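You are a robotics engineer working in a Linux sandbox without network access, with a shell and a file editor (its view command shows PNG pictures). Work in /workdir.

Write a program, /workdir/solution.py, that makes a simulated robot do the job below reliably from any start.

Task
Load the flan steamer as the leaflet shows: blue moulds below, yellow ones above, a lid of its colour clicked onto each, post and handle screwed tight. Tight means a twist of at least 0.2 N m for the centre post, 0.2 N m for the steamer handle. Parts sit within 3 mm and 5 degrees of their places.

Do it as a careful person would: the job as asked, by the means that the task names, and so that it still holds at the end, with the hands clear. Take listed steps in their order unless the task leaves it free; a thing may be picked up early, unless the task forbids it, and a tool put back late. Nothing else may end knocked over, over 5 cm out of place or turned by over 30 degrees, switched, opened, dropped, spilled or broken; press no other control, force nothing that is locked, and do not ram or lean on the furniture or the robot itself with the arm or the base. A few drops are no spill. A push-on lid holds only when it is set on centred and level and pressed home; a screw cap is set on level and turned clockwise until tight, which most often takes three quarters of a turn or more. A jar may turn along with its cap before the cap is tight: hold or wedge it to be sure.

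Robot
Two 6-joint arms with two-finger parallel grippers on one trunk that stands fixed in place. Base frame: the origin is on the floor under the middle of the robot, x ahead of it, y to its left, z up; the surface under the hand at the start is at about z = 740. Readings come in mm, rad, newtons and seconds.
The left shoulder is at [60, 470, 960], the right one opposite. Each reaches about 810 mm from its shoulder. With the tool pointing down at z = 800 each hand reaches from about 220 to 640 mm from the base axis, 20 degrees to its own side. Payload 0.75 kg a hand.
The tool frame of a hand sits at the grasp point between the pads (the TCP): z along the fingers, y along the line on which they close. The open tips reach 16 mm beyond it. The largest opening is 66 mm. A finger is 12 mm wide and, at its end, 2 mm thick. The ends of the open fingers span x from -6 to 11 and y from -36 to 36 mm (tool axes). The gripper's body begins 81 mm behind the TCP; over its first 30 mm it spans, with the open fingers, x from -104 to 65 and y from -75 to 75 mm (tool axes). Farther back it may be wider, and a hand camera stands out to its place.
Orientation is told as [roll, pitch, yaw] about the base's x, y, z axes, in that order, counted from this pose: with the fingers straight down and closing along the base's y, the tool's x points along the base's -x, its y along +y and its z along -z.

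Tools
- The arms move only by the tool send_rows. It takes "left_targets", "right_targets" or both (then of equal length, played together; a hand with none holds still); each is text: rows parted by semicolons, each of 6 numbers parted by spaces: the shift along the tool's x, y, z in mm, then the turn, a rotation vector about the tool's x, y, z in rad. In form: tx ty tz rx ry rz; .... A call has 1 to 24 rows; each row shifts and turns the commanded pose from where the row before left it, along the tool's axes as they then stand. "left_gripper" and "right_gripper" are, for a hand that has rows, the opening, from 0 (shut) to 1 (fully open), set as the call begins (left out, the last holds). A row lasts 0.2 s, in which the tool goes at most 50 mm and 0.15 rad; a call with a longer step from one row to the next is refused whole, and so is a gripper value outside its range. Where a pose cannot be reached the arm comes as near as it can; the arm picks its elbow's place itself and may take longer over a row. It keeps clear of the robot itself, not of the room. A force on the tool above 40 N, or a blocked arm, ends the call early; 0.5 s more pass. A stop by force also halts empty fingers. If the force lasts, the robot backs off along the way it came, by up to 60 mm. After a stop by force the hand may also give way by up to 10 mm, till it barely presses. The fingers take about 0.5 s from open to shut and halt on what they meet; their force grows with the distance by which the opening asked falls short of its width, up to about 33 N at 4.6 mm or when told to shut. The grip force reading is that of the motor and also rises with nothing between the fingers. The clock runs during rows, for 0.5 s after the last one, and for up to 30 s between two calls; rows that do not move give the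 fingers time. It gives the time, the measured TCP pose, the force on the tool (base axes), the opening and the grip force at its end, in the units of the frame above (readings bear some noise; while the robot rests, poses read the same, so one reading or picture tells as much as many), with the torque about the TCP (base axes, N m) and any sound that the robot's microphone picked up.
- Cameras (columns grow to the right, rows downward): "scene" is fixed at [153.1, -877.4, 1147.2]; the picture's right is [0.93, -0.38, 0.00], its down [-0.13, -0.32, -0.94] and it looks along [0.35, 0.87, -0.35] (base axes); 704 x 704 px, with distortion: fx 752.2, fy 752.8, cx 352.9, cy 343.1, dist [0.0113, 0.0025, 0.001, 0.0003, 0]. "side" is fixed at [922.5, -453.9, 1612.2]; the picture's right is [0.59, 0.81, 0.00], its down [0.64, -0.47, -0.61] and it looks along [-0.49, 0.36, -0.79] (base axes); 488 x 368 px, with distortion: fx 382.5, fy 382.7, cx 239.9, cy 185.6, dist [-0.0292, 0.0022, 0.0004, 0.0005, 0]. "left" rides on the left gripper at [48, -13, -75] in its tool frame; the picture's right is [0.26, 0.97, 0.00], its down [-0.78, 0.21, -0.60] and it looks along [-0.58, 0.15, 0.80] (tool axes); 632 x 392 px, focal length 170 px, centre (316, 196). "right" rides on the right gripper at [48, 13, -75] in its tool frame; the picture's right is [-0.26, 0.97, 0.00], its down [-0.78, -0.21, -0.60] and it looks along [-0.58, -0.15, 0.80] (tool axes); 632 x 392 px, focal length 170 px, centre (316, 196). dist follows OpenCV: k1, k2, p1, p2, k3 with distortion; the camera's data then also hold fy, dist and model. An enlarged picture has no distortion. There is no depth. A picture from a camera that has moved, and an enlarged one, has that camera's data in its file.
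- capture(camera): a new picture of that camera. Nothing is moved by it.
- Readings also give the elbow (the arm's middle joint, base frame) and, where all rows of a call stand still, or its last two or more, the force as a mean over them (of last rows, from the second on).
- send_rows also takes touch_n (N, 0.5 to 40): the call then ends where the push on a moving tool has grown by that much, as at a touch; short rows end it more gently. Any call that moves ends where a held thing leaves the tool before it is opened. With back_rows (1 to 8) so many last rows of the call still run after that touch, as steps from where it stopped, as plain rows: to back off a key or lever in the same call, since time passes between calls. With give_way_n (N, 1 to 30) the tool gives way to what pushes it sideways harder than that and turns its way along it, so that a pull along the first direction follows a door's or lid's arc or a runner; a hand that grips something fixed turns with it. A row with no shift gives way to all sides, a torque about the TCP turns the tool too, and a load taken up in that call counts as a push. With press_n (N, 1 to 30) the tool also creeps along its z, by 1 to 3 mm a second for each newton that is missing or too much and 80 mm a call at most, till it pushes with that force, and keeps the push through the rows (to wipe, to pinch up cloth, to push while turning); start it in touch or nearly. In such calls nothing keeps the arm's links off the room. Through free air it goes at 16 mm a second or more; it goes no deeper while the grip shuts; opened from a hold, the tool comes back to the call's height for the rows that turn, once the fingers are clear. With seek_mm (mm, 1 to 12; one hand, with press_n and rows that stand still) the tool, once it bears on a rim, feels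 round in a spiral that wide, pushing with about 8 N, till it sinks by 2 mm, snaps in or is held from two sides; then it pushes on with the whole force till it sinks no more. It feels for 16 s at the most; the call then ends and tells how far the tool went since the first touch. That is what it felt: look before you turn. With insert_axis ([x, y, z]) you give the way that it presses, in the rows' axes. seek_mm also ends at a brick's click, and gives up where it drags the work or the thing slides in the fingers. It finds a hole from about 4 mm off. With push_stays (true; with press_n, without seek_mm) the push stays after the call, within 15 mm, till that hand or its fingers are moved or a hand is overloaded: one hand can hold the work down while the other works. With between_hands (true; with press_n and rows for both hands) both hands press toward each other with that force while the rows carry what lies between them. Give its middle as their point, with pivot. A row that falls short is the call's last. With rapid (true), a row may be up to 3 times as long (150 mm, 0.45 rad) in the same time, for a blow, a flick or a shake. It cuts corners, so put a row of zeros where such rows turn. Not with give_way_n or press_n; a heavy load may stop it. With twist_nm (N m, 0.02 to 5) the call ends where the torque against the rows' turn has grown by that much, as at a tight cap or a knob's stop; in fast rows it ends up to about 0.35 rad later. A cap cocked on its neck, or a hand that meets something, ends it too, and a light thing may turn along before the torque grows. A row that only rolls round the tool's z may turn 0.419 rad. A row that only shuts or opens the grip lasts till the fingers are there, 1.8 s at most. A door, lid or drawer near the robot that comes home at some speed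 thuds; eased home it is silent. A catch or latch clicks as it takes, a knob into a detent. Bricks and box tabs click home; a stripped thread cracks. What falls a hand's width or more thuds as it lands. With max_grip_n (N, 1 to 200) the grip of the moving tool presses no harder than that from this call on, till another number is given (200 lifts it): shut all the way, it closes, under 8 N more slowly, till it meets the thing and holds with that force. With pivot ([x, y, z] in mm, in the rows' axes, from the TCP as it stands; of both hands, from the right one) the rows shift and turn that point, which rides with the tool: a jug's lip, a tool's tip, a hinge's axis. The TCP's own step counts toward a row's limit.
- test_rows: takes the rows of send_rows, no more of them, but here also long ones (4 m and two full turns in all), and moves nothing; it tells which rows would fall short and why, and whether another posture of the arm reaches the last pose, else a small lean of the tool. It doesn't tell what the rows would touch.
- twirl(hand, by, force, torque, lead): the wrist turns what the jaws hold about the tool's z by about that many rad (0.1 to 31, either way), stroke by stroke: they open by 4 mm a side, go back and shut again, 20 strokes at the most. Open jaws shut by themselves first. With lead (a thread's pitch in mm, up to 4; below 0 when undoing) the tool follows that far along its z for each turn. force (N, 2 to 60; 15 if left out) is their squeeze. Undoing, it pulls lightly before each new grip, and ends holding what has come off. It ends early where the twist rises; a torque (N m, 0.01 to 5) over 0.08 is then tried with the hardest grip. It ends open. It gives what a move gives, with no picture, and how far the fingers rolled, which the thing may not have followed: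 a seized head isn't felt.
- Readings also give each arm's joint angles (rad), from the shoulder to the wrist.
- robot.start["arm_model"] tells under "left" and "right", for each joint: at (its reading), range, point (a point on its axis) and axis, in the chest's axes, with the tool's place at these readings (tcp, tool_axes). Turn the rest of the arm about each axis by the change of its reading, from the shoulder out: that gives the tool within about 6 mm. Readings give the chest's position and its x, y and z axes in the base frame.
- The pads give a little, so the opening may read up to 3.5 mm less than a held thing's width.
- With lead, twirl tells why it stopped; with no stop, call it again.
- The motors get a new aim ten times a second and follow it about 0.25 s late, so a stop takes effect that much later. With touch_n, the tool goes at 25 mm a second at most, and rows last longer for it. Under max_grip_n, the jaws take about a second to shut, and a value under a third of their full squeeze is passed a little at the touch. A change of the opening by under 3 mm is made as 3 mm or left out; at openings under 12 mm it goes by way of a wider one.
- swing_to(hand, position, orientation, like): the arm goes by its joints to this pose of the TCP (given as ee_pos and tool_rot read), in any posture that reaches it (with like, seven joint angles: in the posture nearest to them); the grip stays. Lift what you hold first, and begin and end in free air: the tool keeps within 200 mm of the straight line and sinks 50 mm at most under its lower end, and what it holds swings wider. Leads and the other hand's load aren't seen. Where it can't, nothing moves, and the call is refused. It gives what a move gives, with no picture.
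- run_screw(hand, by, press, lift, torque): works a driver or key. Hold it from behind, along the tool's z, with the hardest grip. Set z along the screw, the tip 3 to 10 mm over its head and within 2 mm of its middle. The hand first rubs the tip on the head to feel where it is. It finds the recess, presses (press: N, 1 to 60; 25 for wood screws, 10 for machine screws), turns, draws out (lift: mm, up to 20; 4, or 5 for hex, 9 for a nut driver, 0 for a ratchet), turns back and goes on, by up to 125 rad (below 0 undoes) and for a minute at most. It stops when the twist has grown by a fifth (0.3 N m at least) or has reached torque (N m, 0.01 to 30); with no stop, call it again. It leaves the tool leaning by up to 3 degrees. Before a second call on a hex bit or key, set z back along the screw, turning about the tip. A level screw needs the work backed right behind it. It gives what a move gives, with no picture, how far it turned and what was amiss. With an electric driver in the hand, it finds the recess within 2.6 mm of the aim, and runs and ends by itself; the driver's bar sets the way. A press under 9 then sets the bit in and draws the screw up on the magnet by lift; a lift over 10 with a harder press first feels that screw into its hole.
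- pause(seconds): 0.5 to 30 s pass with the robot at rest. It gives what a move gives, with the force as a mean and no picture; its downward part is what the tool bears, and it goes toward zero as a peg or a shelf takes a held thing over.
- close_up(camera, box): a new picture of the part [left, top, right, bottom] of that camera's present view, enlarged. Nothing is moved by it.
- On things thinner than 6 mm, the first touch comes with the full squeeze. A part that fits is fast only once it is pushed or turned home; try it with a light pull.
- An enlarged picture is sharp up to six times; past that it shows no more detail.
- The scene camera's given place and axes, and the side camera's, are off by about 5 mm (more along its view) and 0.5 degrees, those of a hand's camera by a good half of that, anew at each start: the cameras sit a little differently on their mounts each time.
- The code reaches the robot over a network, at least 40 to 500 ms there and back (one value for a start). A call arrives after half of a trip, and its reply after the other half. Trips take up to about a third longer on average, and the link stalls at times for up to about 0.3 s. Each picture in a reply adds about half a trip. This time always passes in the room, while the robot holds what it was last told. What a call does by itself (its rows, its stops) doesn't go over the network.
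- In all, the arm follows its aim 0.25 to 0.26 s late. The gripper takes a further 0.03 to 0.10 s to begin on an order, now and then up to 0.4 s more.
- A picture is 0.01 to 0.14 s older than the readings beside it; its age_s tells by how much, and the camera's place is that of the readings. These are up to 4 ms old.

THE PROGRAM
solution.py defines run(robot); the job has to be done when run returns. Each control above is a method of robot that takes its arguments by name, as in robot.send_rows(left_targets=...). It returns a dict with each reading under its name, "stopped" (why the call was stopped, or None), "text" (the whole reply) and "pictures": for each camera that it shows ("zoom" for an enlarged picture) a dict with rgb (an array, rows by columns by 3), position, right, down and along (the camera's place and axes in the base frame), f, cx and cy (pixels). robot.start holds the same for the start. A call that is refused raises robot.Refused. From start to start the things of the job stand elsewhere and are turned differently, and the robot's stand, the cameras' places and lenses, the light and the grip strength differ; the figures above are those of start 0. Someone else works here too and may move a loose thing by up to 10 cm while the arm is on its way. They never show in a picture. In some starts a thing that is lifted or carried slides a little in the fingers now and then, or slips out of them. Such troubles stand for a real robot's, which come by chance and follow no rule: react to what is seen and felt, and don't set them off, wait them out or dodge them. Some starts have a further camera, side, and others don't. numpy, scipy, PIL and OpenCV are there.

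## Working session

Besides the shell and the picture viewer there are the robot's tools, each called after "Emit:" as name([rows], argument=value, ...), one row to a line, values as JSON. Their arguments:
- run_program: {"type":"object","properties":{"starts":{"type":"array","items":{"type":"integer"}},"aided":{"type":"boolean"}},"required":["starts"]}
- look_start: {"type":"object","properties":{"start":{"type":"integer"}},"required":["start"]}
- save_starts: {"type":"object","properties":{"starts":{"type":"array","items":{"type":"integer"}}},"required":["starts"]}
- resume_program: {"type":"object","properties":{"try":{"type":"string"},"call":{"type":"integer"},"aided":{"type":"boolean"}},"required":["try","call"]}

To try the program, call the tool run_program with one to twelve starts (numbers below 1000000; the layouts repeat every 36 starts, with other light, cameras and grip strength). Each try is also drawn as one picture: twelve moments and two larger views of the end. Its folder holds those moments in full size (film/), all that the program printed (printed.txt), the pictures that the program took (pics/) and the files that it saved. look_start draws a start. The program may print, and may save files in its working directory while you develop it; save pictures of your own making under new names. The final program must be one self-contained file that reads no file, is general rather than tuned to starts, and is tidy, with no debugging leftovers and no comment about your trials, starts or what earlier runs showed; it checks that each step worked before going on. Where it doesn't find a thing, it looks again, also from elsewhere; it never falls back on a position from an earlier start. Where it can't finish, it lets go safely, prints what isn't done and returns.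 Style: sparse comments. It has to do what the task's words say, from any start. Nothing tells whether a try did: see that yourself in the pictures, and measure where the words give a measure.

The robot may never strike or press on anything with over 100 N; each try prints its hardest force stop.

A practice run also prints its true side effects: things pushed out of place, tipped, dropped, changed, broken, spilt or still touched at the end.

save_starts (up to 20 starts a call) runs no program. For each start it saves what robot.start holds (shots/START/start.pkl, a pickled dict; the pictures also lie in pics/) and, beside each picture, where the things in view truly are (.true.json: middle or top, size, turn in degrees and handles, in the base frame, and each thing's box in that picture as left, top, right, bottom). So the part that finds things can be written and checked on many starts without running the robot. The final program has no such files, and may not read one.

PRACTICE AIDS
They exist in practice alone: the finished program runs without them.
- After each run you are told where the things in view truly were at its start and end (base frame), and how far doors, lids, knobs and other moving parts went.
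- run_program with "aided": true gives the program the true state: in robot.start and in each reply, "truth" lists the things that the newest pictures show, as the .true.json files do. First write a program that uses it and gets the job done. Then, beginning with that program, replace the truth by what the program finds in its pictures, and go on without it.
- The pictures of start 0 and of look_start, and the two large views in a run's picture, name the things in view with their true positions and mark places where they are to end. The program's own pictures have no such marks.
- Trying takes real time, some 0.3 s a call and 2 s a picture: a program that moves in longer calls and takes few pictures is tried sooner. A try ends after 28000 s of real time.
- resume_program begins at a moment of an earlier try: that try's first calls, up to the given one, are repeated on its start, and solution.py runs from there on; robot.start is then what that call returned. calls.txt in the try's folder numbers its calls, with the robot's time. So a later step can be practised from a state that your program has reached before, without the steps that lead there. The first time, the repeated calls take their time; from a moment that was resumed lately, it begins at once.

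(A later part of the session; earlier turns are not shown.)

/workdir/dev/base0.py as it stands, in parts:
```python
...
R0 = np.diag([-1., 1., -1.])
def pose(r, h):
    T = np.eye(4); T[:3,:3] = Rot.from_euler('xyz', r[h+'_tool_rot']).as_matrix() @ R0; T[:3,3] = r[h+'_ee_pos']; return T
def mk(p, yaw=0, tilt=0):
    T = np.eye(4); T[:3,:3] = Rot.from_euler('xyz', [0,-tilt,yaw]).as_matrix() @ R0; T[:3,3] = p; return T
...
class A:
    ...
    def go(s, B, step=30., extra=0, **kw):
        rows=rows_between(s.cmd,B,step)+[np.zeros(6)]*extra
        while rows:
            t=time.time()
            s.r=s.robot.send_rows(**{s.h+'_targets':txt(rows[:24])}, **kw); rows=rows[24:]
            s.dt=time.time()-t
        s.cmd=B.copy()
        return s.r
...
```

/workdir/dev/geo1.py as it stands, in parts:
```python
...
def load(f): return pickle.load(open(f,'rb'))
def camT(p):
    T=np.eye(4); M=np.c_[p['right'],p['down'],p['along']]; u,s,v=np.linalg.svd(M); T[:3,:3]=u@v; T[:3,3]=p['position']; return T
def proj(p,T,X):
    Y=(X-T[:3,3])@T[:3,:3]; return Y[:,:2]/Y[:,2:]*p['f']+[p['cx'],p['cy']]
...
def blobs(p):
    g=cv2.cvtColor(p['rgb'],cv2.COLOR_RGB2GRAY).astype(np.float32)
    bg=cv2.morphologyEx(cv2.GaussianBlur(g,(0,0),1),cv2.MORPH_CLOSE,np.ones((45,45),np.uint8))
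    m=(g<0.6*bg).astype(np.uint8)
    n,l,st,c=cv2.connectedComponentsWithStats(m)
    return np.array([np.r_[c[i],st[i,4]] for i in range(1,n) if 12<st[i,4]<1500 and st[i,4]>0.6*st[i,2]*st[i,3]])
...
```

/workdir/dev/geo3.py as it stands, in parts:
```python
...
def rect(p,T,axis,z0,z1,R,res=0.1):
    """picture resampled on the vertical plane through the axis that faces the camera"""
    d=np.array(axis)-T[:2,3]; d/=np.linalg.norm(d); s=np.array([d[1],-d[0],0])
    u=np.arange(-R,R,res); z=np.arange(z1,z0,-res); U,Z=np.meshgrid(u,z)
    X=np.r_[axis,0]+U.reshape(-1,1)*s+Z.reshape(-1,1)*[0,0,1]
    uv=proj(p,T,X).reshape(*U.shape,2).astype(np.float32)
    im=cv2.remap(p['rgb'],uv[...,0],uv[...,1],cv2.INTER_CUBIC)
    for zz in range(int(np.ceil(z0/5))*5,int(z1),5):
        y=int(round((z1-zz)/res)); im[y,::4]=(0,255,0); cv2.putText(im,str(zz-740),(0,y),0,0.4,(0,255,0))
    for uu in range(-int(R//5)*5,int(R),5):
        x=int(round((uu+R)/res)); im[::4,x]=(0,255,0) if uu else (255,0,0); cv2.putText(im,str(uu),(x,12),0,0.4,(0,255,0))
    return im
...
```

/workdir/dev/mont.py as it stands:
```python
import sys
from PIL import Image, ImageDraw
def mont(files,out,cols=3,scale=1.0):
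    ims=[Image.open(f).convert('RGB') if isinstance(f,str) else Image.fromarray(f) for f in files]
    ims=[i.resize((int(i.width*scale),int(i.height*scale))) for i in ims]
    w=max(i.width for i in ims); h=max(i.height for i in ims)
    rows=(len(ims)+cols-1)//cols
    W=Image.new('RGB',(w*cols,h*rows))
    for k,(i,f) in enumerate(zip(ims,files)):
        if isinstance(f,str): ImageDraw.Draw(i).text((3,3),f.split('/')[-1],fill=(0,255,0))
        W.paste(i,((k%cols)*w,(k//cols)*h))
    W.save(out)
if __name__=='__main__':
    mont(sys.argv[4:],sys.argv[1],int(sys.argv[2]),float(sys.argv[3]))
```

View /tmp/a.png

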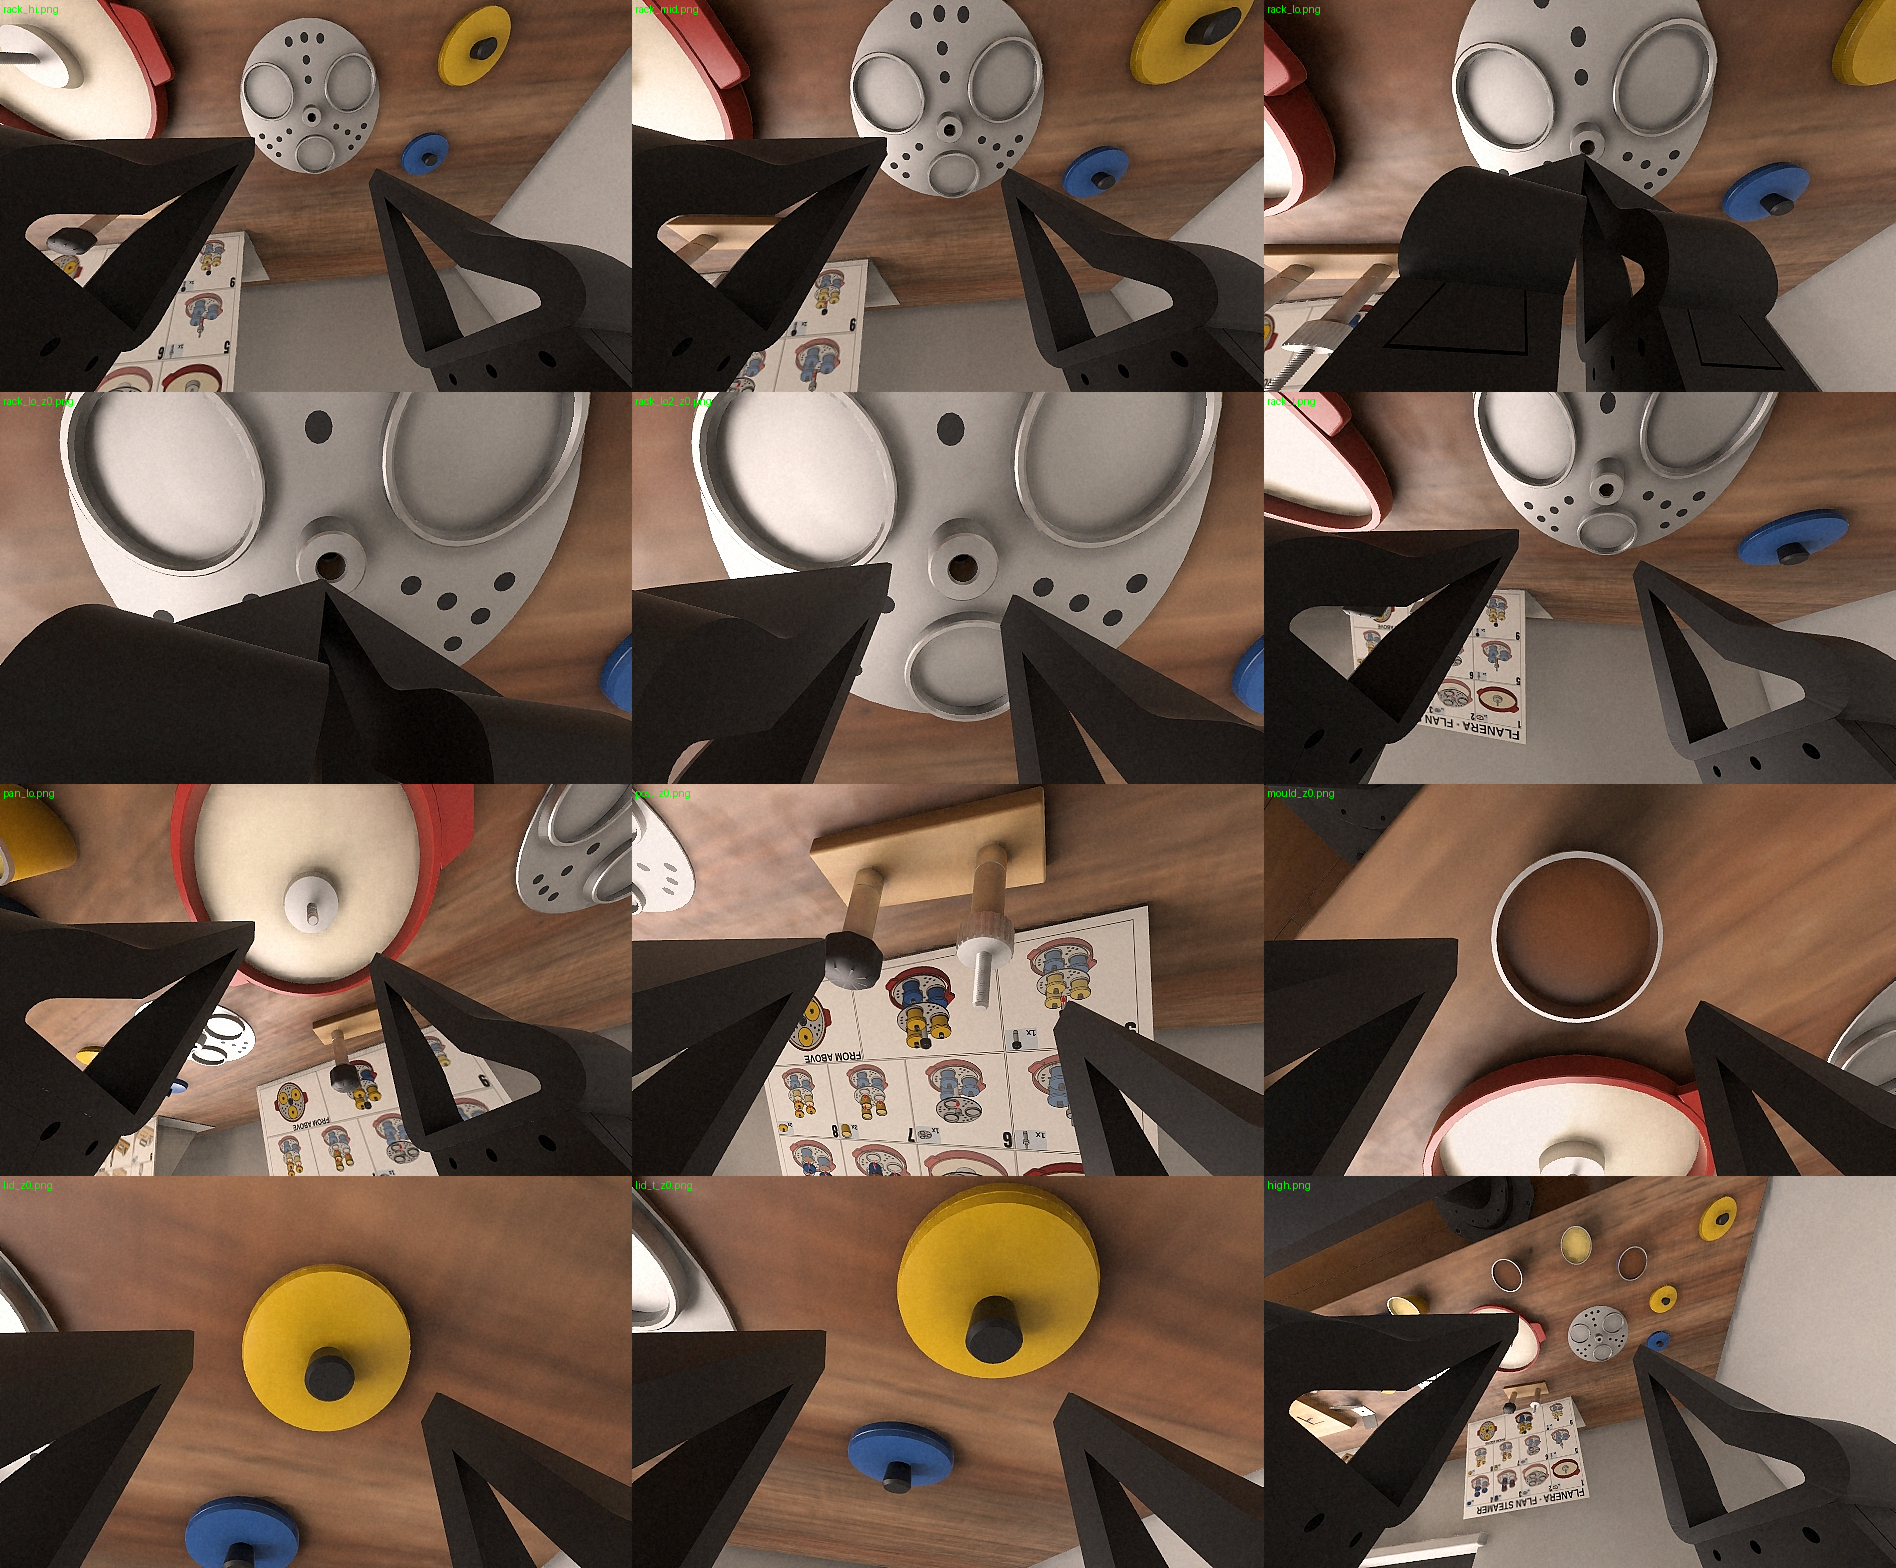

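```bash
cd /workdir/dev; sed -i 's/y=int(round((z1-zz)\/res));/y=min(int(round((z1-zz)\/res)),im.shape[0]-1);/' geo3.py; python3 geo3.py && echo ok
```

```text
ok
```

View /tmp/a.png

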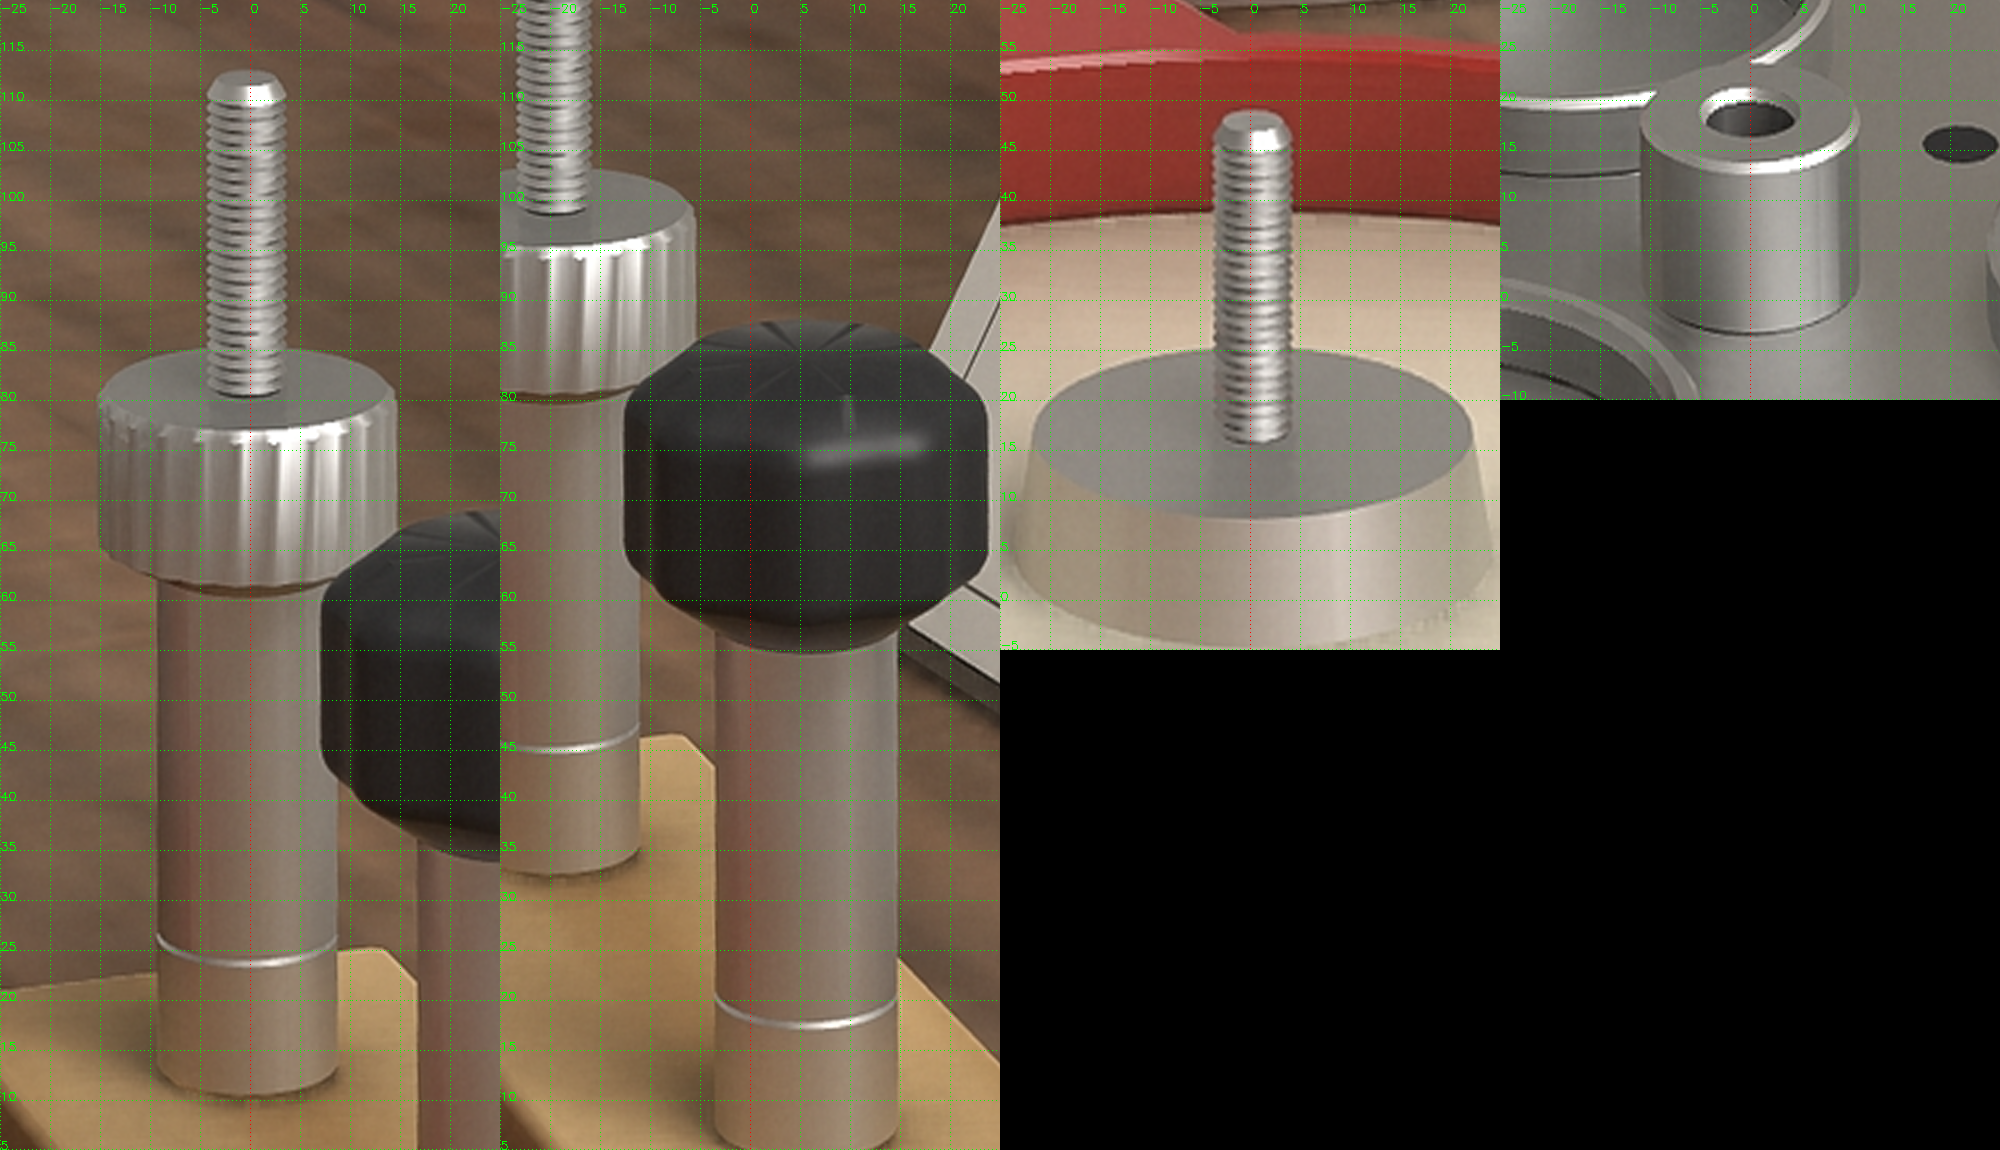

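```bash
cd /workdir/dev; cat > e3.py <<'EOF'
def run(robot):
    a=A(robot,'left')
    S=np.array([60,470.]); rng=np.random.default_rng(0)
    def yw(p): return np.arctan2(p[1]-S[1],p[0]-S[0])
    log=[]
    def rec(tag,pic):
        e={'tag':tag,'cmd':a.cmd.copy(),'r':{k:v for k,v in a.r.items() if k not in('pictures','truth')}}
        if pic: e['p']=robot.close_up(camera='left',box=[130,0,502,230])['pictures']['zoom']
        log.append(e)
    for tag,p,tilt,pic,n in (('rack',[510,324,850],0,True,40),('pan',[440,80,850],0,False,30),('near',[300,300,850],0,False,25),('far',[600,130,900],0.6,False,25),('racky',[510,324,850],0.4,True,12)):
        a.go(mk(p,yw(p),tilt),extra=2); rec(tag,pic)
        for i in range(n):
            B=mk(np.array(p)+rng.uniform(-15,15,3),yw(p),tilt); B[:3,:3]=Rot.from_rotvec(rng.uniform(-.06,.06,3)).as_matrix()@B[:3,:3]
            a.go(B,step=10,extra=1); rec(tag,pic)
    p=[510,324,850]
    for dy in (-1.5,-0.75,0,0.75,1.5,2.5,0):
        a.go(mk(p,yw(p)+dy,0),extra=2); rec('roll',True)
    pickle.dump({'log':log,'model':robot.start['arm_model']},open('log.pkl','wb'))
EOF
cat base0.py e3.py > ../solution.py
```

```text
(no output)
```

Emit:
run_program(starts=[0], aided=true)

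```text
start 0: the program ran to its end; ended at 218 s after 205 calls; force stops 0; side effects: none; picture: runs/005_start0/film.png
truly, at the start (base frame, mm): steamer pan middle [440.0, 80.0, 764.0], turned -90.0 degrees; flan rack middle [510.0, 324.0, 750.0], turned -89.0 degrees; flan mould middle [306.0, 184.0, 762.0], turned -89.0 degrees; flan mould middle [312.0, -145.0, 762.0], turned -89.0 degrees; flan mould middle [359.0, 421.0, 762.0], turned -58.0 degrees; flan rack middle [512.0, -170.0, 750.0], turned -5.0 degrees; flan mould middle [301.0, -53.0, 762.0], turned -88.0 degrees; flan mould middle [301.0, 326.0, 762.0], turned -92.0 degrees; flan mould middle [300.0, -240.0, 762.0], turned -73.0 degrees; flan lid middle [316.0, -363.0, 752.0], turned 139.0 degrees; flan lid middle [578.0, 483.0, 752.0], turned -174.0 degrees; flan lid middle [587.0, -368.0, 752.0], turned -104.0 degrees; centre post middle [626.0, 94.0, 803.0], turned -98.0 degrees; flan lid middle [342.0, 598.0, 752.0], turned -42.0 degrees; flan lid middle [460.0, -343.0, 752.0], turned -107.0 degrees; flan lid middle [462.0, 497.0, 752.0], turned -25.0 degrees
truly, at the end (base frame, mm): steamer pan middle [440.0, 80.0, 764.0], turned -90.0 degrees; flan rack middle [510.0, 324.0, 750.0], turned -89.0 degrees; flan mould middle [306.0, 184.0, 762.0], turned -89.0 degrees; flan mould middle [312.0, -145.0, 762.0], turned -89.0 degrees; flan mould middle [359.0, 421.0, 762.0], turned -58.0 degrees; flan rack middle [512.0, -170.0, 750.0], turned -5.0 degrees; flan mould middle [301.0, -53.0, 762.0], turned -88.0 degrees; flan mould middle [301.0, 326.0, 762.0], turned -92.0 degrees; flan mould middle [300.0, -240.0, 762.0], turned -73.0 degrees; flan lid middle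 [316.0, -363.0, 752.0], turned 139.0 degrees; flan lid middle [578.0, 483.0, 752.0], turned -174.0 degrees; flan lid middle [587.0, -368.0, 752.0], turned -104.0 degrees; centre post middle [626.0, 94.0, 803.0], turned -98.0 degrees; flan lid middle [342.0, 598.0, 752.0], turned -42.0 degrees; flan lid middle [460.0, -343.0, 752.0], turned -107.0 degrees; flan lid middle [462.0, 497.0, 752.0], turned -25.0 degrees
```

```bash
cd /workdir/dev; cat > kin.py <<'EOF'
import numpy as np
from scipy.spatial.transform import Rotation as Rot
from scipy.optimize import least_squares
J=[0,1,3,4,5,6]
def rotm(v):
    import cv2
    return cv2.Rodrigues(np.asarray(v,float))[0]
class Kin:
    def __init__(s,m):
        s.q0=np.array(m['at'])[J]; s.ax=np.array(m['axis'])[J]; s.ax/=np.linalg.norm(s.ax,axis=1)[:,None]
        s.pt=np.array(m['point'])[J]+[0,0,960]; s.T=np.eye(4); u,_,v=np.linalg.svd(np.array(m['tool_axes']).T); s.T[:3,:3]=u@v; s.T[:3,3]=np.array(m['tcp'])+[0,0,960]
    def fk(s,q,jac=False):
        R=np.eye(3); t=np.zeros(3); A=[];P=[]
        for i in range(6):
            A.append(R@s.ax[i]); P.append(R@s.pt[i]+t)
            Ri=rotm(s.ax[i]*(q[i]-s.q0[i])); t=t+R@(s.pt[i]-Ri@s.pt[i]); R=R@Ri
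        T=np.eye(4); T[:3,:3]=R@s.T[:3,:3]; T[:3,3]=R@s.T[:3,3]+t
        if not jac: return T
        A=np.array(A); return T,np.r_[np.cross(A,T[:3,3]-np.array(P)).T,A.T]
    def ik(s,T,q):
        q=np.array(q,float)
        for i in range(50):
            F,Jm=s.fk(q,True); e=np.r_[T[:3,3]-F[:3,3],Rot.from_matrix(T[:3,:3]@F[:3,:3].T).as_rotvec()]
            d=np.linalg.solve(Jm,e); q+=d/max(1,np.abs(d).max()/0.3)
            if np.abs(d).max()<1e-7: break
        return q
EOF
cat > an3.py <<'EOF'
import pickle,glob,numpy as np
from kin import *
from base0 import pose
np.set_printoptions(linewidth=200,suppress=True)
D=pickle.load(open(sorted(glob.glob('../runs/*'))[-1]+'/log.pkl','rb')); K=Kin(D['model']['left']); L=D['log']
for e in L:
    e['q']=np.array(e['r']['left_joint angles'])[J]; e['qc']=K.ik(e['cmd'],e['q']); e['fkerr']=K.fk(e['q'])[:3,3]-e['r']['left_ee_pos']
print('fk err',np.mean([e['fkerr'] for e in L],0),np.std([e['fkerr'] for e in L],0))
for tag in ('rack','pan','near','far','racky'):
    E=[e for e in L if e['tag']==tag]; print(tag,E[0]['q'])
    for j in range(6):
        dq=np.array([b['q'][j]-a['q'][j] for a,b in zip(E,E[1:])]); lag=np.array([b['qc'][j]-b['q'][j] for b in E[1:]])*1000
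        u=lag[dq>0.004]; d=lag[dq<-0.004]
        print('  j',j,'up %.1f +- %.1f (%d)  down %.1f +- %.1f (%d)'%(u.mean(),u.std(),len(u),d.mean(),d.std(),len(d)))
EOF
python3 an3.py
```

```text
fk err [ 0.02056613  0.02346863 -0.04068764] [0.28831834 0.29391353 0.3489093 ]
rack [0.316 0.539 1.501 0.01  1.112 0.002]
  j 0 up 3.9 +- 1.5 (15)  down -5.4 +- 1.6 (16)
  j 1 up 5.8 +- 2.3 (18)  down -18.7 +- 2.1 (15)
  j 2 up 7.3 +- 3.7 (20)  down -12.0 +- 3.6 (19)
  j 3 up -9.9 +- 2.4 (19)  down -13.7 +- 1.5 (16)
  j 4 up 2.5 +- 3.8 (20)  down -2.7 +- 3.8 (18)
  j 5 up 8.0 +- 2.8 (22)  down -2.7 +- 2.9 (13)
pan [0.799 0.792 1.044 0.002 1.314 0.003]
  j 0 up 2.6 +- 1.2 (11)  down -4.5 +- 1.7 (13)
  j 1 up 1.0 +- 3.5 (11)  down -27.2 +- 2.2 (13)
  j 2 up 16.5 +- 3.3 (16)  down -0.4 +- 5.2 (14)
  j 3 up 0.7 +- 2.7 (12)  down -2.2 +- 2.1 (15)
  j 4 up -3.7 +- 4.0 (15)  down -6.9 +- 3.8 (13)
  j 5 up 2.4 +- 2.3 (14)  down -6.6 +- 2.4 (15)
near [0.623 0.061 2.267 0.007 0.808 0.   ]
  j 0 up 2.3 +- 3.1 (11)  down -8.7 +- 2.2 (11)
  j 1 up 8.5 +- 2.0 (8)  down -6.3 +- 1.1 (9)
  j 2 up 6.8 +- 3.5 (10)  down -8.5 +- 1.6 (9)
  j 3 up -6.0 +- 3.0 (12)  down -9.2 +- 3.8 (13)
  j 4 up 5.8 +- 2.9 (14)  down 1.4 +- 3.0 (9)
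  j 5 up 4.1 +- 4.3 (12)  down -6.6 +- 5.7 (11)
far [0.567 0.695 1.176 0.003 0.682 0.002]
  j 0 up 4.2 +- 1.3 (6)  down -4.4 +- 0.7 (8)
  j 1 up 1.3 +- 2.8 (10)  down -26.2 +- 2.7 (8)
  j 2 up 13.1 +- 4.7 (13)  down -5.9 +- 5.1 (12)
  j 3 up -0.8 +- 3.6 (14)  down -4.6 +- 3.6 (11)
  j 4 up -2.0 +- 2.2 (12)  down -8.2 +- 4.7 (12)
  j 5 up 0.2 +- 5.3 (10)  down -10.3 +- 3.7 (14)
racky [ 0.316  0.37   1.885  0.024  0.499 -0.019]
  j 0 up 4.7 +- 2.5 (4)  down -5.6 +- 2.4 (5)
  j 1 up 6.9 +- 1.1 (5)  down -16.6 +- 1.0 (6)
  j 2 up 6.2 +- 2.9 (5)  down -13.8 +- 1.6 (5)
  j 3 up -16.0 +- 5.1 (7)  down -24.4 +- 5.8 (4)
  j 4 up 5.1 +- 2.6 (7)  down -3.4 +- 2.8 (5)
  j 5 up 18.0 +- 8.6 (4)  down 3.4 +- 6.7 (8)
```

```bash
cd /workdir/dev; cat > an3b.py <<'EOF'
import pickle,glob,numpy as np
from kin import *
from base0 import pose,R0
from geo1 import *
np.set_printoptions(linewidth=200,suppress=True,precision=2)
D=pickle.load(open('../runs/005_start0/log.pkl','rb')); K=Kin(D['model']['left']); L=D['log']
S=pickle.load(open('../shots/0/start.pkl','rb')); T0=pose(S,'left')
def Tm(x):
    T=np.eye(4); T[:3,:3]=Rot.from_rotvec(x[:3]).as_matrix(); T[:3,3]=x[3:]; return T
for e in L: e['q']=K.ik(pose(e['r'],'left'),np.array(e['r']['left_joint angles'])[J])
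def lags(x):
    X=T0@Tm(x)@np.linalg.inv(T0)
    return np.array([K.ik(X@e['cmd'],e['q'])-e['q'] for e in L])*1000
x=np.zeros(6)
s=least_squares(lambda x:(lags(x)[:,[0,3,5]]).ravel().tolist()+list(lags(x)[:,4]*0.3)+list(x[3:]*0.3),x,x_scale=[.01]*3+[1]*3,max_nfev=4)
print(s.x*[1000,1000,1000,1,1,1]); C0=T0@Tm(s.x); print(C0[:3,3],Rot.from_matrix(C0[:3,:3]@R0).as_euler('xyz')*1000)
lg=lags(s.x)
for e,l in zip(L,lg): e['lag']=l
for tag in ('rack','pan','near','far','racky'):
    E=[e for e in L if e['tag']==tag]; print(tag,E[0]['q'])
    o=''
    for j in range(6):
        dq=np.array([b['q'][j]-a['q'][j] for a,b in zip(E,E[1:])]); lag=np.array([b['lag'][j] for b in E[1:]])
        u=lag[dq>0.004]; d=lag[dq<-0.004]
        o+=' j%d %.1f(%.1f)/%.1f(%.1f)'%(j,u.mean(),u.std(),d.mean(),d.std())
    print(o)
# true camera pose
def holes():
    return np.array([[r*np.cos(np.radians(k+d)),r*np.sin(np.radians(k+d)),2.0] for k in (60,180,300) for r,d in ((35,0),(52,0),(69,0),(69,13),(69,-13))])
def ap(T,X): return X@T[:3,:3].T+T[:3,3]
H=holes(); out=[]
for i,e in enumerate(L):
    if 'p' not in e: continue
    p=e['p']; T=camT(p); b=blobs(p); best=None
    for dx in range(-24,25,2):
      for dy in range(-24,25,2):
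        xx=np.r_[-0.055,0.025,0.035,500+dx,320+dy,747]; uv=proj(p,T,ap(Tm(xx),H)); d=np.linalg.norm(uv[:,None]-b[None,:,:2],axis=2).min(1)
        sc=np.minimum(d,10).sum()
        if best is None or sc<best[0]: best=(sc,xx)
    x=best[1]
    for thr in (12,8,5,3,1.0):
        uv=proj(p,T,ap(Tm(x),H)); Dm=np.linalg.norm(uv[:,None]-b[None,:,:2],axis=2); k=np.where(Dm.min(1)<thr)[0]; j=Dm.argmin(1)[k]
        if len(k)>3: x=least_squares(lambda x:(proj(p,T,ap(Tm(x),H[k]))-b[j,:2]).ravel(),x,loss='soft_l1').x
    W=Tm(np.r_[0,0,np.radians(1),510,324,740])@np.linalg.inv(Tm(x))
    Tr=pose(e['r'],'left'); Tt=W@Tr
    dq=(K.ik(Tt,e['q'])-e['q'])*1000
    dirn=np.sign(np.round((e['q']-L[i-1]['q'])/0.004))
    cam=np.linalg.inv(Tr)@T
    out.append((e['tag'],len(k),Tt[:3,3]-Tr[:3,3],np.degrees(Rot.from_matrix(W[:3,:3]).as_rotvec()),dq,dirn,e['q'],cam))
    if i<16 or e['tag']!='rack': print(e['tag'],len(k),out[-1][2].round(1),out[-1][3],dq.round(0),dirn.astype(int))
pickle.dump(out,open('an3b.pkl','wb'))
O=[o for o in out if o[0]=='rack' and o[1]>9]
print('std',np.std([o[2] for o in O],0),np.std([o[3] for o in O],0))
print(np.mean([o[7] for o in O],0).round(4)); print(np.std([o[7] for o in O],0).round(4))
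EOF
python3 an3b.py
```

```text
[ 14.54 -11.63  -2.41  -0.51  -1.34  -6.05]
[ 323.49  142.65 1017.22] [ 2.48  2.35 -1.71]
rack [0.31 0.54 1.5  0.01 1.11 0.  ]
 j0 4.6(1.6)/-4.5(1.4) j1 -2.7(2.5)/-27.9(1.9) j2 2.2(4.0)/-17.4(4.2) j3 1.9(2.5)/-2.2(1.5) j4 1.3(4.0)/-4.4(4.2) j5 6.0(2.9)/-4.2(2.5)
pan [0.8  0.79 1.04 0.   1.31 0.  ]
 j0 2.8(1.3)/-4.0(1.5) j1 -4.8(3.1)/-34.0(2.2) j2 0.7(3.5)/-18.1(5.1) j3 2.8(2.3)/-0.1(1.6) j4 1.6(3.9)/-2.4(4.1) j5 4.5(2.7)/-4.2(2.2)
near [0.62 0.06 2.27 0.01 0.81 0.  ]
 j0 5.5(2.4)/-5.7(1.7) j1 1.4(2.2)/-14.0(1.2) j2 1.7(3.5)/-14.6(0.9) j3 2.3(2.6)/-2.4(3.3) j4 1.6(2.5)/-3.3(3.2) j5 4.3(3.8)/-7.3(5.3)
far [0.57 0.69 1.18 0.   0.68 0.  ]
 j0 4.6(1.3)/-4.4(1.0) j1 -6.4(2.5)/-34.3(2.7) j2 2.4(4.6)/-17.6(4.3) j3 4.7(4.0)/0.7(4.0) j4 -0.3(2.9)/-6.7(4.4) j5 2.8(4.5)/-8.5(3.8)
racky [ 0.32  0.37  1.89  0.02  0.5  -0.02]
 j0 5.9(2.1)/-3.1(3.3) j1 -1.4(1.1)/-25.1(1.1) j2 1.8(2.7)/-17.8(1.3) j3 -0.6(5.5)/-7.7(7.6) j4 2.0(2.2)/-6.7(2.7) j5 11.5(10.3)/-1.8(8.2)
rack 14 [ 7.2 -1.6 -7.2] [ 3.52 -1.6  -1.16] [ 27.  30. -24. -75. -11.  41.] [ 1 -1  0  0  1 -1]
rack 14 [ 6.6 -1.6 -8.3] [ 3.64 -1.53 -1.22] [ 28.  30. -26. -77. -11.  42.] [-1  1 -1  1 -1  0]
rack 14 [ 7.7 -1.2 -6.9] [ 3.53 -1.57 -1.18] [ 25.  31. -28. -73.  -7.  38.] [ 1  0 -1 -1  1 -1]
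rack 15 [ 6.9 -1.1 -8. ] [ 3.59 -1.49 -0.94] [ 25.  30. -27. -72.  -9.  37.] [ 0  1 -1  1  1  1]
rack 13 [ 6.9 -2.2 -7.7] [ 3.54 -1.4  -1.36] [ 28.  32. -30. -76.  -6.  42.] [ 0 -1  1 -1 -1  0]
rack 14 [ 7.8 -0.9 -6.7] [ 3.55 -1.72 -1.02] [ 25.  30. -26. -73.  -9.  38.] [ 1  0 -1 -1  1  1]
rack 12 [ 8.8 -1.9 -6.5] [ 3.39 -0.96 -1.15] [ 23.  41. -47. -68.  12.  32.] [ 0  1  1  1 -1 -1]
rack 14 [ 7.3 -1.8 -7.3] [ 3.56 -1.47 -1.13] [ 27.  30. -26. -74. -10.  40.] [-1 -1  1  1  1 -1]
rack 14 [ 8.1 -1.9 -6.3] [ 3.39 -1.67 -1.16] [ 25.  31. -28. -75.  -7.  40.] [ 1  1  1 -1 -1  1]
rack 15 [ 7.  -1.5 -8. ] [ 3.58 -1.41 -1.19] [ 27.  31. -26. -73. -11.  40.] [-1 -1  1  1  1 -1]
rack 15 [ 7.8 -2.5 -6.3] [ 3.34 -1.77 -1.2 ] [ 27.  30. -27. -76.  -9.  42.] [ 1  0  1 -1 -1  1]
rack 15 [ 7.9 -2.2 -6.8] [ 3.3  -1.61 -1.24] [ 25.  32. -30. -74.  -7.  40.] [-1  1  0  1 -1  1]
rack 14 [ 6.6 -1.5 -7.7] [ 3.52 -1.36 -1.29] [ 27.  29. -24. -75. -11.  42.] [-1 -1  1  1  1 -1]
rack 13 [ 7.  -1.3 -7.4] [ 3.58 -1.46 -1.22] [ 27.  29. -23. -76. -12.  41.] [ 0  0 -1 -1  1  1]
rack 12 [ 9.1 -1.6 -6.9] [ 3.59 -0.67 -1.01] [ 23.  44. -53. -69.  18.  34.] [ 1  1 -1 -1  1  1]
rack 13 [ 7.9 -1.6 -6.3] [ 3.37 -1.75 -1.26] [ 25.  29. -23. -76. -12.  41.] [ 1 -1  1 -1 -1  1]
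racky 11 [ 6.7 -7.7 -4.5] [ 2.62 -1.4  -1.81] [ 30.  30. -28. -99.  -9.  67.] [-1 -1  1 -1 -1  1]
racky 11 [ 7.  -8.4 -4.1] [ 2.42 -1.32 -1.99] [  30.   30.  -29. -108.   -6.   75.] [ 1 -1  1 -1 -1  1]
racky 10 [ 7.1 -6.6 -4.7] [ 2.62 -1.37 -1.75] [ 27.  30. -30. -87.  -8.  51.] [ 0  1 -1  1  1 -1]
racky 11 [ 6.8 -5.9 -5.4] [ 2.87 -1.4  -1.62] [ 29.  29. -26. -89. -12.  56.] [-1 -1  0  1  1 -1]
racky 12 [ 6.7 -7.4 -4.5] [ 2.61 -1.25 -1.88] [ 30.  29. -29. -97.  -8.  65.] [-1 -1  1  1 -1 -1]
racky 12 [ 6.2 -7.1 -5.5] [ 2.79 -1.22 -1.71] [ 33.  29. -25. -96. -15.  66.] [-1 -1  1  1  1 -1]
racky 11 [ 7.5 -8.  -3.2] [ 2.53 -1.44 -1.85] [  30.   29.  -29. -101.   -4.   68.] [ 1 -1  1 -1 -1  1]
racky 11 [ 7.3 -7.9 -3.5] [ 2.56 -1.56 -1.78] [ 30.  29. -28. -99.  -8.  66.] [ 1  1 -1  1  1 -1]
racky 10 [ 7.3 -8.1 -3.2] [ 2.48 -1.35 -1.91] [ 28.  29. -29. -99.  -3.  65.] [-1  1 -1 -1 -1  1]
racky 10 [ 7.3 -8.  -3.8] [ 2.5  -1.4  -1.86] [ 28.  30. -31. -96.  -4.  62.] [ 1  1 -1  1  1 -1]
racky 10 [ 6.3 -8.8 -4.6] [ 2.59 -1.18 -1.83] [  31.   30.  -32. -104.   -7.   72.] [-1 -1  1  1 -1 -1]
racky 11 [ 6.7 -8.  -4.6] [ 2.59 -1.45 -1.79] [  30.   30.  -28. -101.  -10.   68.] [ 1 -1  1 -1  1  1]
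racky 10 [ 7.  -6.9 -5.2] [ 2.93 -1.23 -1.61] [ 31.  31. -33. -94.  -6.  62.] [-1  1 -1  1  1 -1]
roll 14 [ 1.9 -7.9 -7.7] [ 3.11 -1.64 -1.17] [ 40.  19.  -5. -69. -24.  52.] [ 1  1 -1 -1  1 -1]
roll 15 [ 6.2 -5.8 -7.2] [ 3.26 -1.46 -1.19] [ 34.  31. -27. -70.  -9.  45.] [ 1  1 -1 -1  0  1]
roll 14 [ 7.8 -1.7 -7.1] [ 3.48 -1.36 -1.16] [ 25.  33. -32. -73.  -4.  39.] [0 0 0 0 1 1]
roll 15 [ 5.2  2.5 -7. ] [ 3.45 -1.55 -1.18] [ 19.  19.  -7. -74. -18.  33.] [0 0 0 0 1 1]
roll 15 [ 1.3  4.6 -7. ] [ 3.25 -1.38 -1.18] [ 16.   8.  14. -70. -26.  28.] [ 0  0  0  0 -1  1]
roll 14 [-3.9  1.9 -7.1] [ 3.04 -1.34 -1.13] [ 23.  -5.  36. -66. -36.  35.] [0 0 0 1 0 1]
roll 14 [ 7.6 -1.5 -7.1] [ 3.43 -1.47 -1.18] [ 25.  31. -28. -73.  -7.  38.] [ 0  0  0 -1  0 -1]
std [0.77 0.43 0.61] [0.13 0.34 0.12]
[[  0.26  -0.78  -0.57  47.87]
 [  0.97   0.21   0.15 -12.94]
 [  0.    -0.59   0.8  -75.04]
 [  0.     0.     0.     1.  ]]
[[0.   0.   0.   0.15]
 [0.   0.   0.   0.2 ]
 [0.   0.   0.   0.16]
 [0.   0.   0.   0.  ]]
```

```bash
cd /workdir/dev; cat > e4.py <<'EOF'
from PIL import Image
def run(robot):
    a=A(robot,'left'); K=Kin(robot.start['arm_model']['left'])
    S=np.array([60,470.]); rng=np.random.default_rng(0)
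    def yw(p): return np.arctan2(p[1]-S[1],p[0]-S[0])
    log=[]
    def rec(tag):
        log.append({'tag':tag,'cmd':a.cmd.copy(),'r':{k:v for k,v in a.r.items() if k not in('pictures','truth')}})
    p=[440,80,870]
    a.r=robot.swing_to(hand='left',position=p,orientation=[0,0,yw(p)]); a.cmd=mk(p,yw(p)); print(a.r['text'][:700]); rec('swing')
    q0=K.ik(a.cmd,np.array(a.r['left_joint angles'])[J])
    seq=np.r_[np.arange(0,16),np.arange(16,-16,-1),np.arange(-16,10)]*0.0025
    for s in seq:
        a.go(K.fk(q0+s*np.array([1,1,-1,1,1,1]))); rec('ramp')
    for k in range(10):
        q=q0+rng.uniform(-.04,.04,6)
        a.go(K.fk(q),step=3); rec('slow')
        for i in range(2): a.go(a.cmd); rec('wait')
    pickle.dump({'log':log,'model':robot.start['arm_model']},open('log.pkl','wb'))
    # finger views from the other hand
    p=[400,100,900]
    robot.swing_to(hand='right',position=[380,-60,880],orientation=[-0.0,-0.9,np.pi/2*0.8])
    for i,(yaw,g) in enumerate(((0,1.0),(0,0.0),(-np.pi/2,1.0),(-np.pi/2,0.3))):
        robot.swing_to(hand='left',position=p,orientation=[0,0,yaw])
        robot.send_rows(left_targets='0 0 0 0 0 0;0 0 0 0 0 0;0 0 0 0 0 0',left_gripper=g)
        for c,b in (('scene',[230,130,380,280]),('right',[158,98,474,294])):
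            pic=robot.close_up(camera=c,box=b)['pictures']['zoom']; Image.fromarray(pic['rgb']).save('f_%s%d.png'%(c,i)); pickle.dump(pic,open('f_%s%d.pkl'%(c,i),'wb'))
EOF
cat base0.py kin.py e4.py > ../solution.py
cat > an4.py <<'EOF'
import pickle,glob,numpy as np
from kin import *
from base0 import pose,R0
import matplotlib; matplotlib.use('Agg'); import matplotlib.pyplot as plt
np.set_printoptions(linewidth=200,suppress=True,precision=1)
D=pickle.load(open(sorted(glob.glob('../runs/*'))[-1]+'/log.pkl','rb')); K=Kin(D['model']['left']); L=D['log']
for e in L: e['q']=np.array(e['r']['left_joint angles'])[J]; e['qc']=K.ik(e['cmd'],e['q'])
E=[e for e in L if e['tag']=='ramp']
f,ax=plt.subplots(2,3,figsize=(15,9))
for j in range(6):
    a=ax[j//3,j%3]; a.plot([1000*(e['qc'][j]-L[0]['qc'][j]) for e in E],[1000*(e['q'][j]-L[0]['qc'][j]) for e in E],'.-'); a.grid(); a.set_title('j%d'%j)
plt.savefig('/tmp/a.png')
for a,e in zip(L,L[1:]):
    if e['tag']=='slow': print('dq',1000*(e['q']-a['q']),'lag',1000*(e['qc']-e['q']),end=' ')
    if e['tag']=='wait' and a['tag']=='wait': print('later',1000*(e['qc']-e['q']))
EOF
python3 -c "import matplotlib; print(matplotlib.__version__)"
```

```text
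Traceback (most recent call last):
  File "<string>", line 1, in <module>
    import matplotlib; print(matplotlib.__version__)
    ^^^^^^^^^^^^^^^^^
ModuleNotFoundError: No module named 'matplotlib'
```

Emit:
run_program(starts=[0], aided=true)

```text
start 0: the program ran to its end; ended at 126 s after 122 calls; force stops 0; side effects: none; picture: runs/006_start0/film.png
truly, at the start (base frame, mm): steamer pan middle [440.0, 80.0, 764.0], turned -90.0 degrees; flan rack middle [510.0, 324.0, 750.0], turned -89.0 degrees; flan mould middle [306.0, 184.0, 762.0], turned -89.0 degrees; flan mould middle [312.0, -145.0, 762.0], turned -89.0 degrees; flan mould middle [359.0, 421.0, 762.0], turned -58.0 degrees; flan rack middle [512.0, -170.0, 750.0], turned -5.0 degrees; flan mould middle [301.0, -53.0, 762.0], turned -88.0 degrees; flan mould middle [301.0, 326.0, 762.0], turned -92.0 degrees; flan mould middle [300.0, -240.0, 762.0], turned -73.0 degrees; flan lid middle [316.0, -363.0, 752.0], turned 139.0 degrees; flan lid middle [578.0, 483.0, 752.0], turned -174.0 degrees; flan lid middle [587.0, -368.0, 752.0], turned -104.0 degrees; centre post middle [626.0, 94.0, 803.0], turned -98.0 degrees; flan lid middle [342.0, 598.0, 752.0], turned -42.0 degrees; flan lid middle [460.0, -343.0, 752.0], turned -107.0 degrees; flan lid middle [462.0, 497.0, 752.0], turned -25.0 degrees
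truly, at the end (base frame, mm): steamer pan middle [440.0, 80.0, 764.0], turned -90.0 degrees; flan rack middle [510.0, 324.0, 750.0], turned -89.0 degrees; flan mould middle [306.0, 184.0, 762.0], turned -89.0 degrees; flan mould middle [312.0, -145.0, 762.0], turned -89.0 degrees; flan mould middle [359.0, 421.0, 762.0], turned -58.0 degrees; flan rack middle [512.0, -170.0, 750.0], turned -5.0 degrees; flan mould middle [301.0, -53.0, 762.0], turned -88.0 degrees; flan mould middle [301.0, 326.0, 762.0], turned -92.0 degrees; flan mould middle [300.0, -240.0, 762.0], turned -73.0 degrees; flan lid middle [316.0, -363.0, 752.0], turned 139.0 degrees; flan lid middle [578.0, 483.0, 752.0], turned -174.0 degrees; flan lid middle [587.0, -368.0, 752.0], turned -104.0 degrees; centre post middle [626.0, 94.0, 803.0], turned -98.0 degrees; flan lid middle [342.0, 598.0, 752.0], turned -42.0 degrees; flan lid middle [460.0, -343.0, 752.0], turned -107.0 degrees; flan lid middle [462.0, 497.0, 752.0], turned -25.0 degrees
time: 1.4
left_ee_pos: [434.1, 84.3, 859.6]
left_tool_rot: [-0.002, 0.031, -0.794]
left_wrist_force: [-7.4, 7.4, 1.2]
left_ft_torque: [0.09, 0.03, 0.02]
left_width: 65.9
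left_gripper_force: 0.1
left_joint angles: [0.801, 0.777, 0.0, 1.04, 0.002, 1.358, 0.005]
left_elbow: [236.0, 289.0, 1131.9]
right_ee_pos: [334.2, -113.0, 1032.4]
right_tool_rot: [-0.016, 0.012, 0.005]
right_wrist_force: [1.4, 0.6, -0.4]
right_ft_torque: [-0.05, 0.1, -0.03]
right_width: 65.9
right_gripper_force: 0.1
right_joint angles: [0.916, 0.332, 0.0, 1.211, 0.002, 1.618, 0.909]
right_elbow: [154.0, -347.9, 1224.1]
chest position: [0.1, 0.1, 960.0]
chest axes: [[1.0, 0.0, 0.0], [0.0, 1.0, 0.0], [0.0, 0.0, 1.0]]
```

```bash
cd /workdir/dev; cat > plot.py <<'EOF'
import numpy as np, cv2
def plot(series,title='',size=(500,380)):
    W,H=size; im=np.full((H,W,3),255,np.uint8)
    X=np.concatenate([np.asarray(s[0],float) for s in series]); Y=np.concatenate([np.asarray(s[1],float) for s in series])
    x0,x1,y0,y1=X.min(),X.max()+1e-9,Y.min(),Y.max()+1e-9
    f=lambda x,y:(int(45+(x-x0)/(x1-x0)*(W-55)),int(H-25-(y-y0)/(y1-y0)*(H-45)))
    def ticks(a,b):
        s=10**np.floor(np.log10((b-a)/4)); s*=[1,2,5,10][np.searchsorted([1.5,3.5,7.5],(b-a)/5/s)]
        return np.arange(np.ceil(a/s)*s,b,s)
    for t in ticks(x0,x1): cv2.line(im,f(t,y0),f(t,y1),(220,220,220)); cv2.putText(im,'%g'%round(t,4),(f(t,y0)[0]-8,H-8),0,0.35,(0,0,0))
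    for t in ticks(y0,y1): cv2.line(im,f(x0,t),f(x1,t),(220,220,220)); cv2.putText(im,'%g'%round(t,4),(2,f(x0,t)[1]+4),0,0.35,(0,0,0))
    for k,s in enumerate(series):
        c=[(200,0,0),(0,130,0),(0,0,220),(200,120,0),(150,0,150),(0,150,150)][k%6]; P=[f(x,y) for x,y in zip(s[0],s[1])]
        for a in P: cv2.circle(im,a,2,c,-1)
        if len(s)<3:
            for a,b in zip(P,P[1:]): cv2.line(im,a,b,c)
    cv2.putText(im,title,(50,14),0,0.45,(0,0,0)); return im
EOF
cat > an4.py <<'EOF'
import pickle,glob,numpy as np
from kin import *
from plot import plot; from mont import mont
np.set_printoptions(linewidth=200,suppress=True,precision=0)
D=pickle.load(open('../runs/006_start0/log.pkl','rb')); K=Kin(D['model']['left']); L=D['log']
for e in L: e['q']=np.array(e['r']['left_joint angles'])[J]; e['qc']=K.ik(e['cmd'],e['q'])
E=[e for e in L if e['tag']=='ramp']
mont([plot([([1000*(e['qc'][j]-L[0]['qc'][j]) for e in E],[1000*(e['qc'][j]-e['q'][j]) for e in E])],'lag vs cmd j%d'%j) for j in range(6)],'/tmp/a.png',3)
print(1000*(L[0]['qc']-L[0]['q']))
for a,e in zip(L,L[1:]):
    if e['tag']=='slow': print('dq',1000*(e['q']-a['q']),'lag',1000*(e['qc']-e['q']),end=' ')
    if e['tag']=='wait' and a['tag']=='wait': print('later',1000*(e['qc']-e['q']))
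EOF
python3 an4.py; cd ../runs/006_start0; python3 ../../dev/mont.py /tmp/b.png 4 0.7 f_scene?.png f_right?.png
```

```text
[ -2.  -7. -23.  -2.  -2.  -6.]
dq [ -2.  -8. -17. -52.   8.  11.] lag [ -4. -40. -17.  -4.  -1.   4.] later [ -4. -40. -15.  -4.  -1.   4.]
dq [ -1.   7.  26.  65.  -1. -63.] lag [ -5. -10.  -1.   5.   0.  -5.] later [ -5. -10.  -1.   5.   0.  -5.]
dq [ 12. -32.  24. -54.   0.  32.] lag [  3. -34. -10.  -2.   4.   6.] later [  3. -34. -12.  -2.   4.   5.]
dq [-37.   9. -50.  -6.  -7.   9.] lag [ -4. -11. -18.  -0.  -5.   4.] later [ -4. -11. -16.   1.  -5.   2.]
dq [16.  0. 64. 64. -6.  0.] lag [  5. -15.  -2.   5.   3.   2.] later [  5. -17.  -4.   5.   3.   2.]
dq [  2.  -2. -59.  -9.  -1. -25.] lag [  9. -14. -14.  -6.  -9.   0.] later [  8. -16. -12.  -5.  -9.   0.]
dq [ -3.  36.  51. -33.   0.  -1.] lag [ -6. -12.   1.  -1.  -6.   2.] later [ -4. -12.   1.  -1.  -6.   2.]
dq [  0. -14. -35.  43. -21.  15.] lag [  5. -42.  -8.  -2. -12.  11.] later [  5. -42.  -6.  -2. -12.  11.]
dq [-30.   7.  28. -56.  40. -33.] lag [ -6. -10.  -2.   2.  -0.  -1.] later [ -6. -10.  -2.   2.  -0.   1.]
dq [  9. -17. -28.  42. -37.  -1.] lag [  5. -47.  -1.   5. -15.   1.] later [  5. -43.  -1.   3. -13.   1.]
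```

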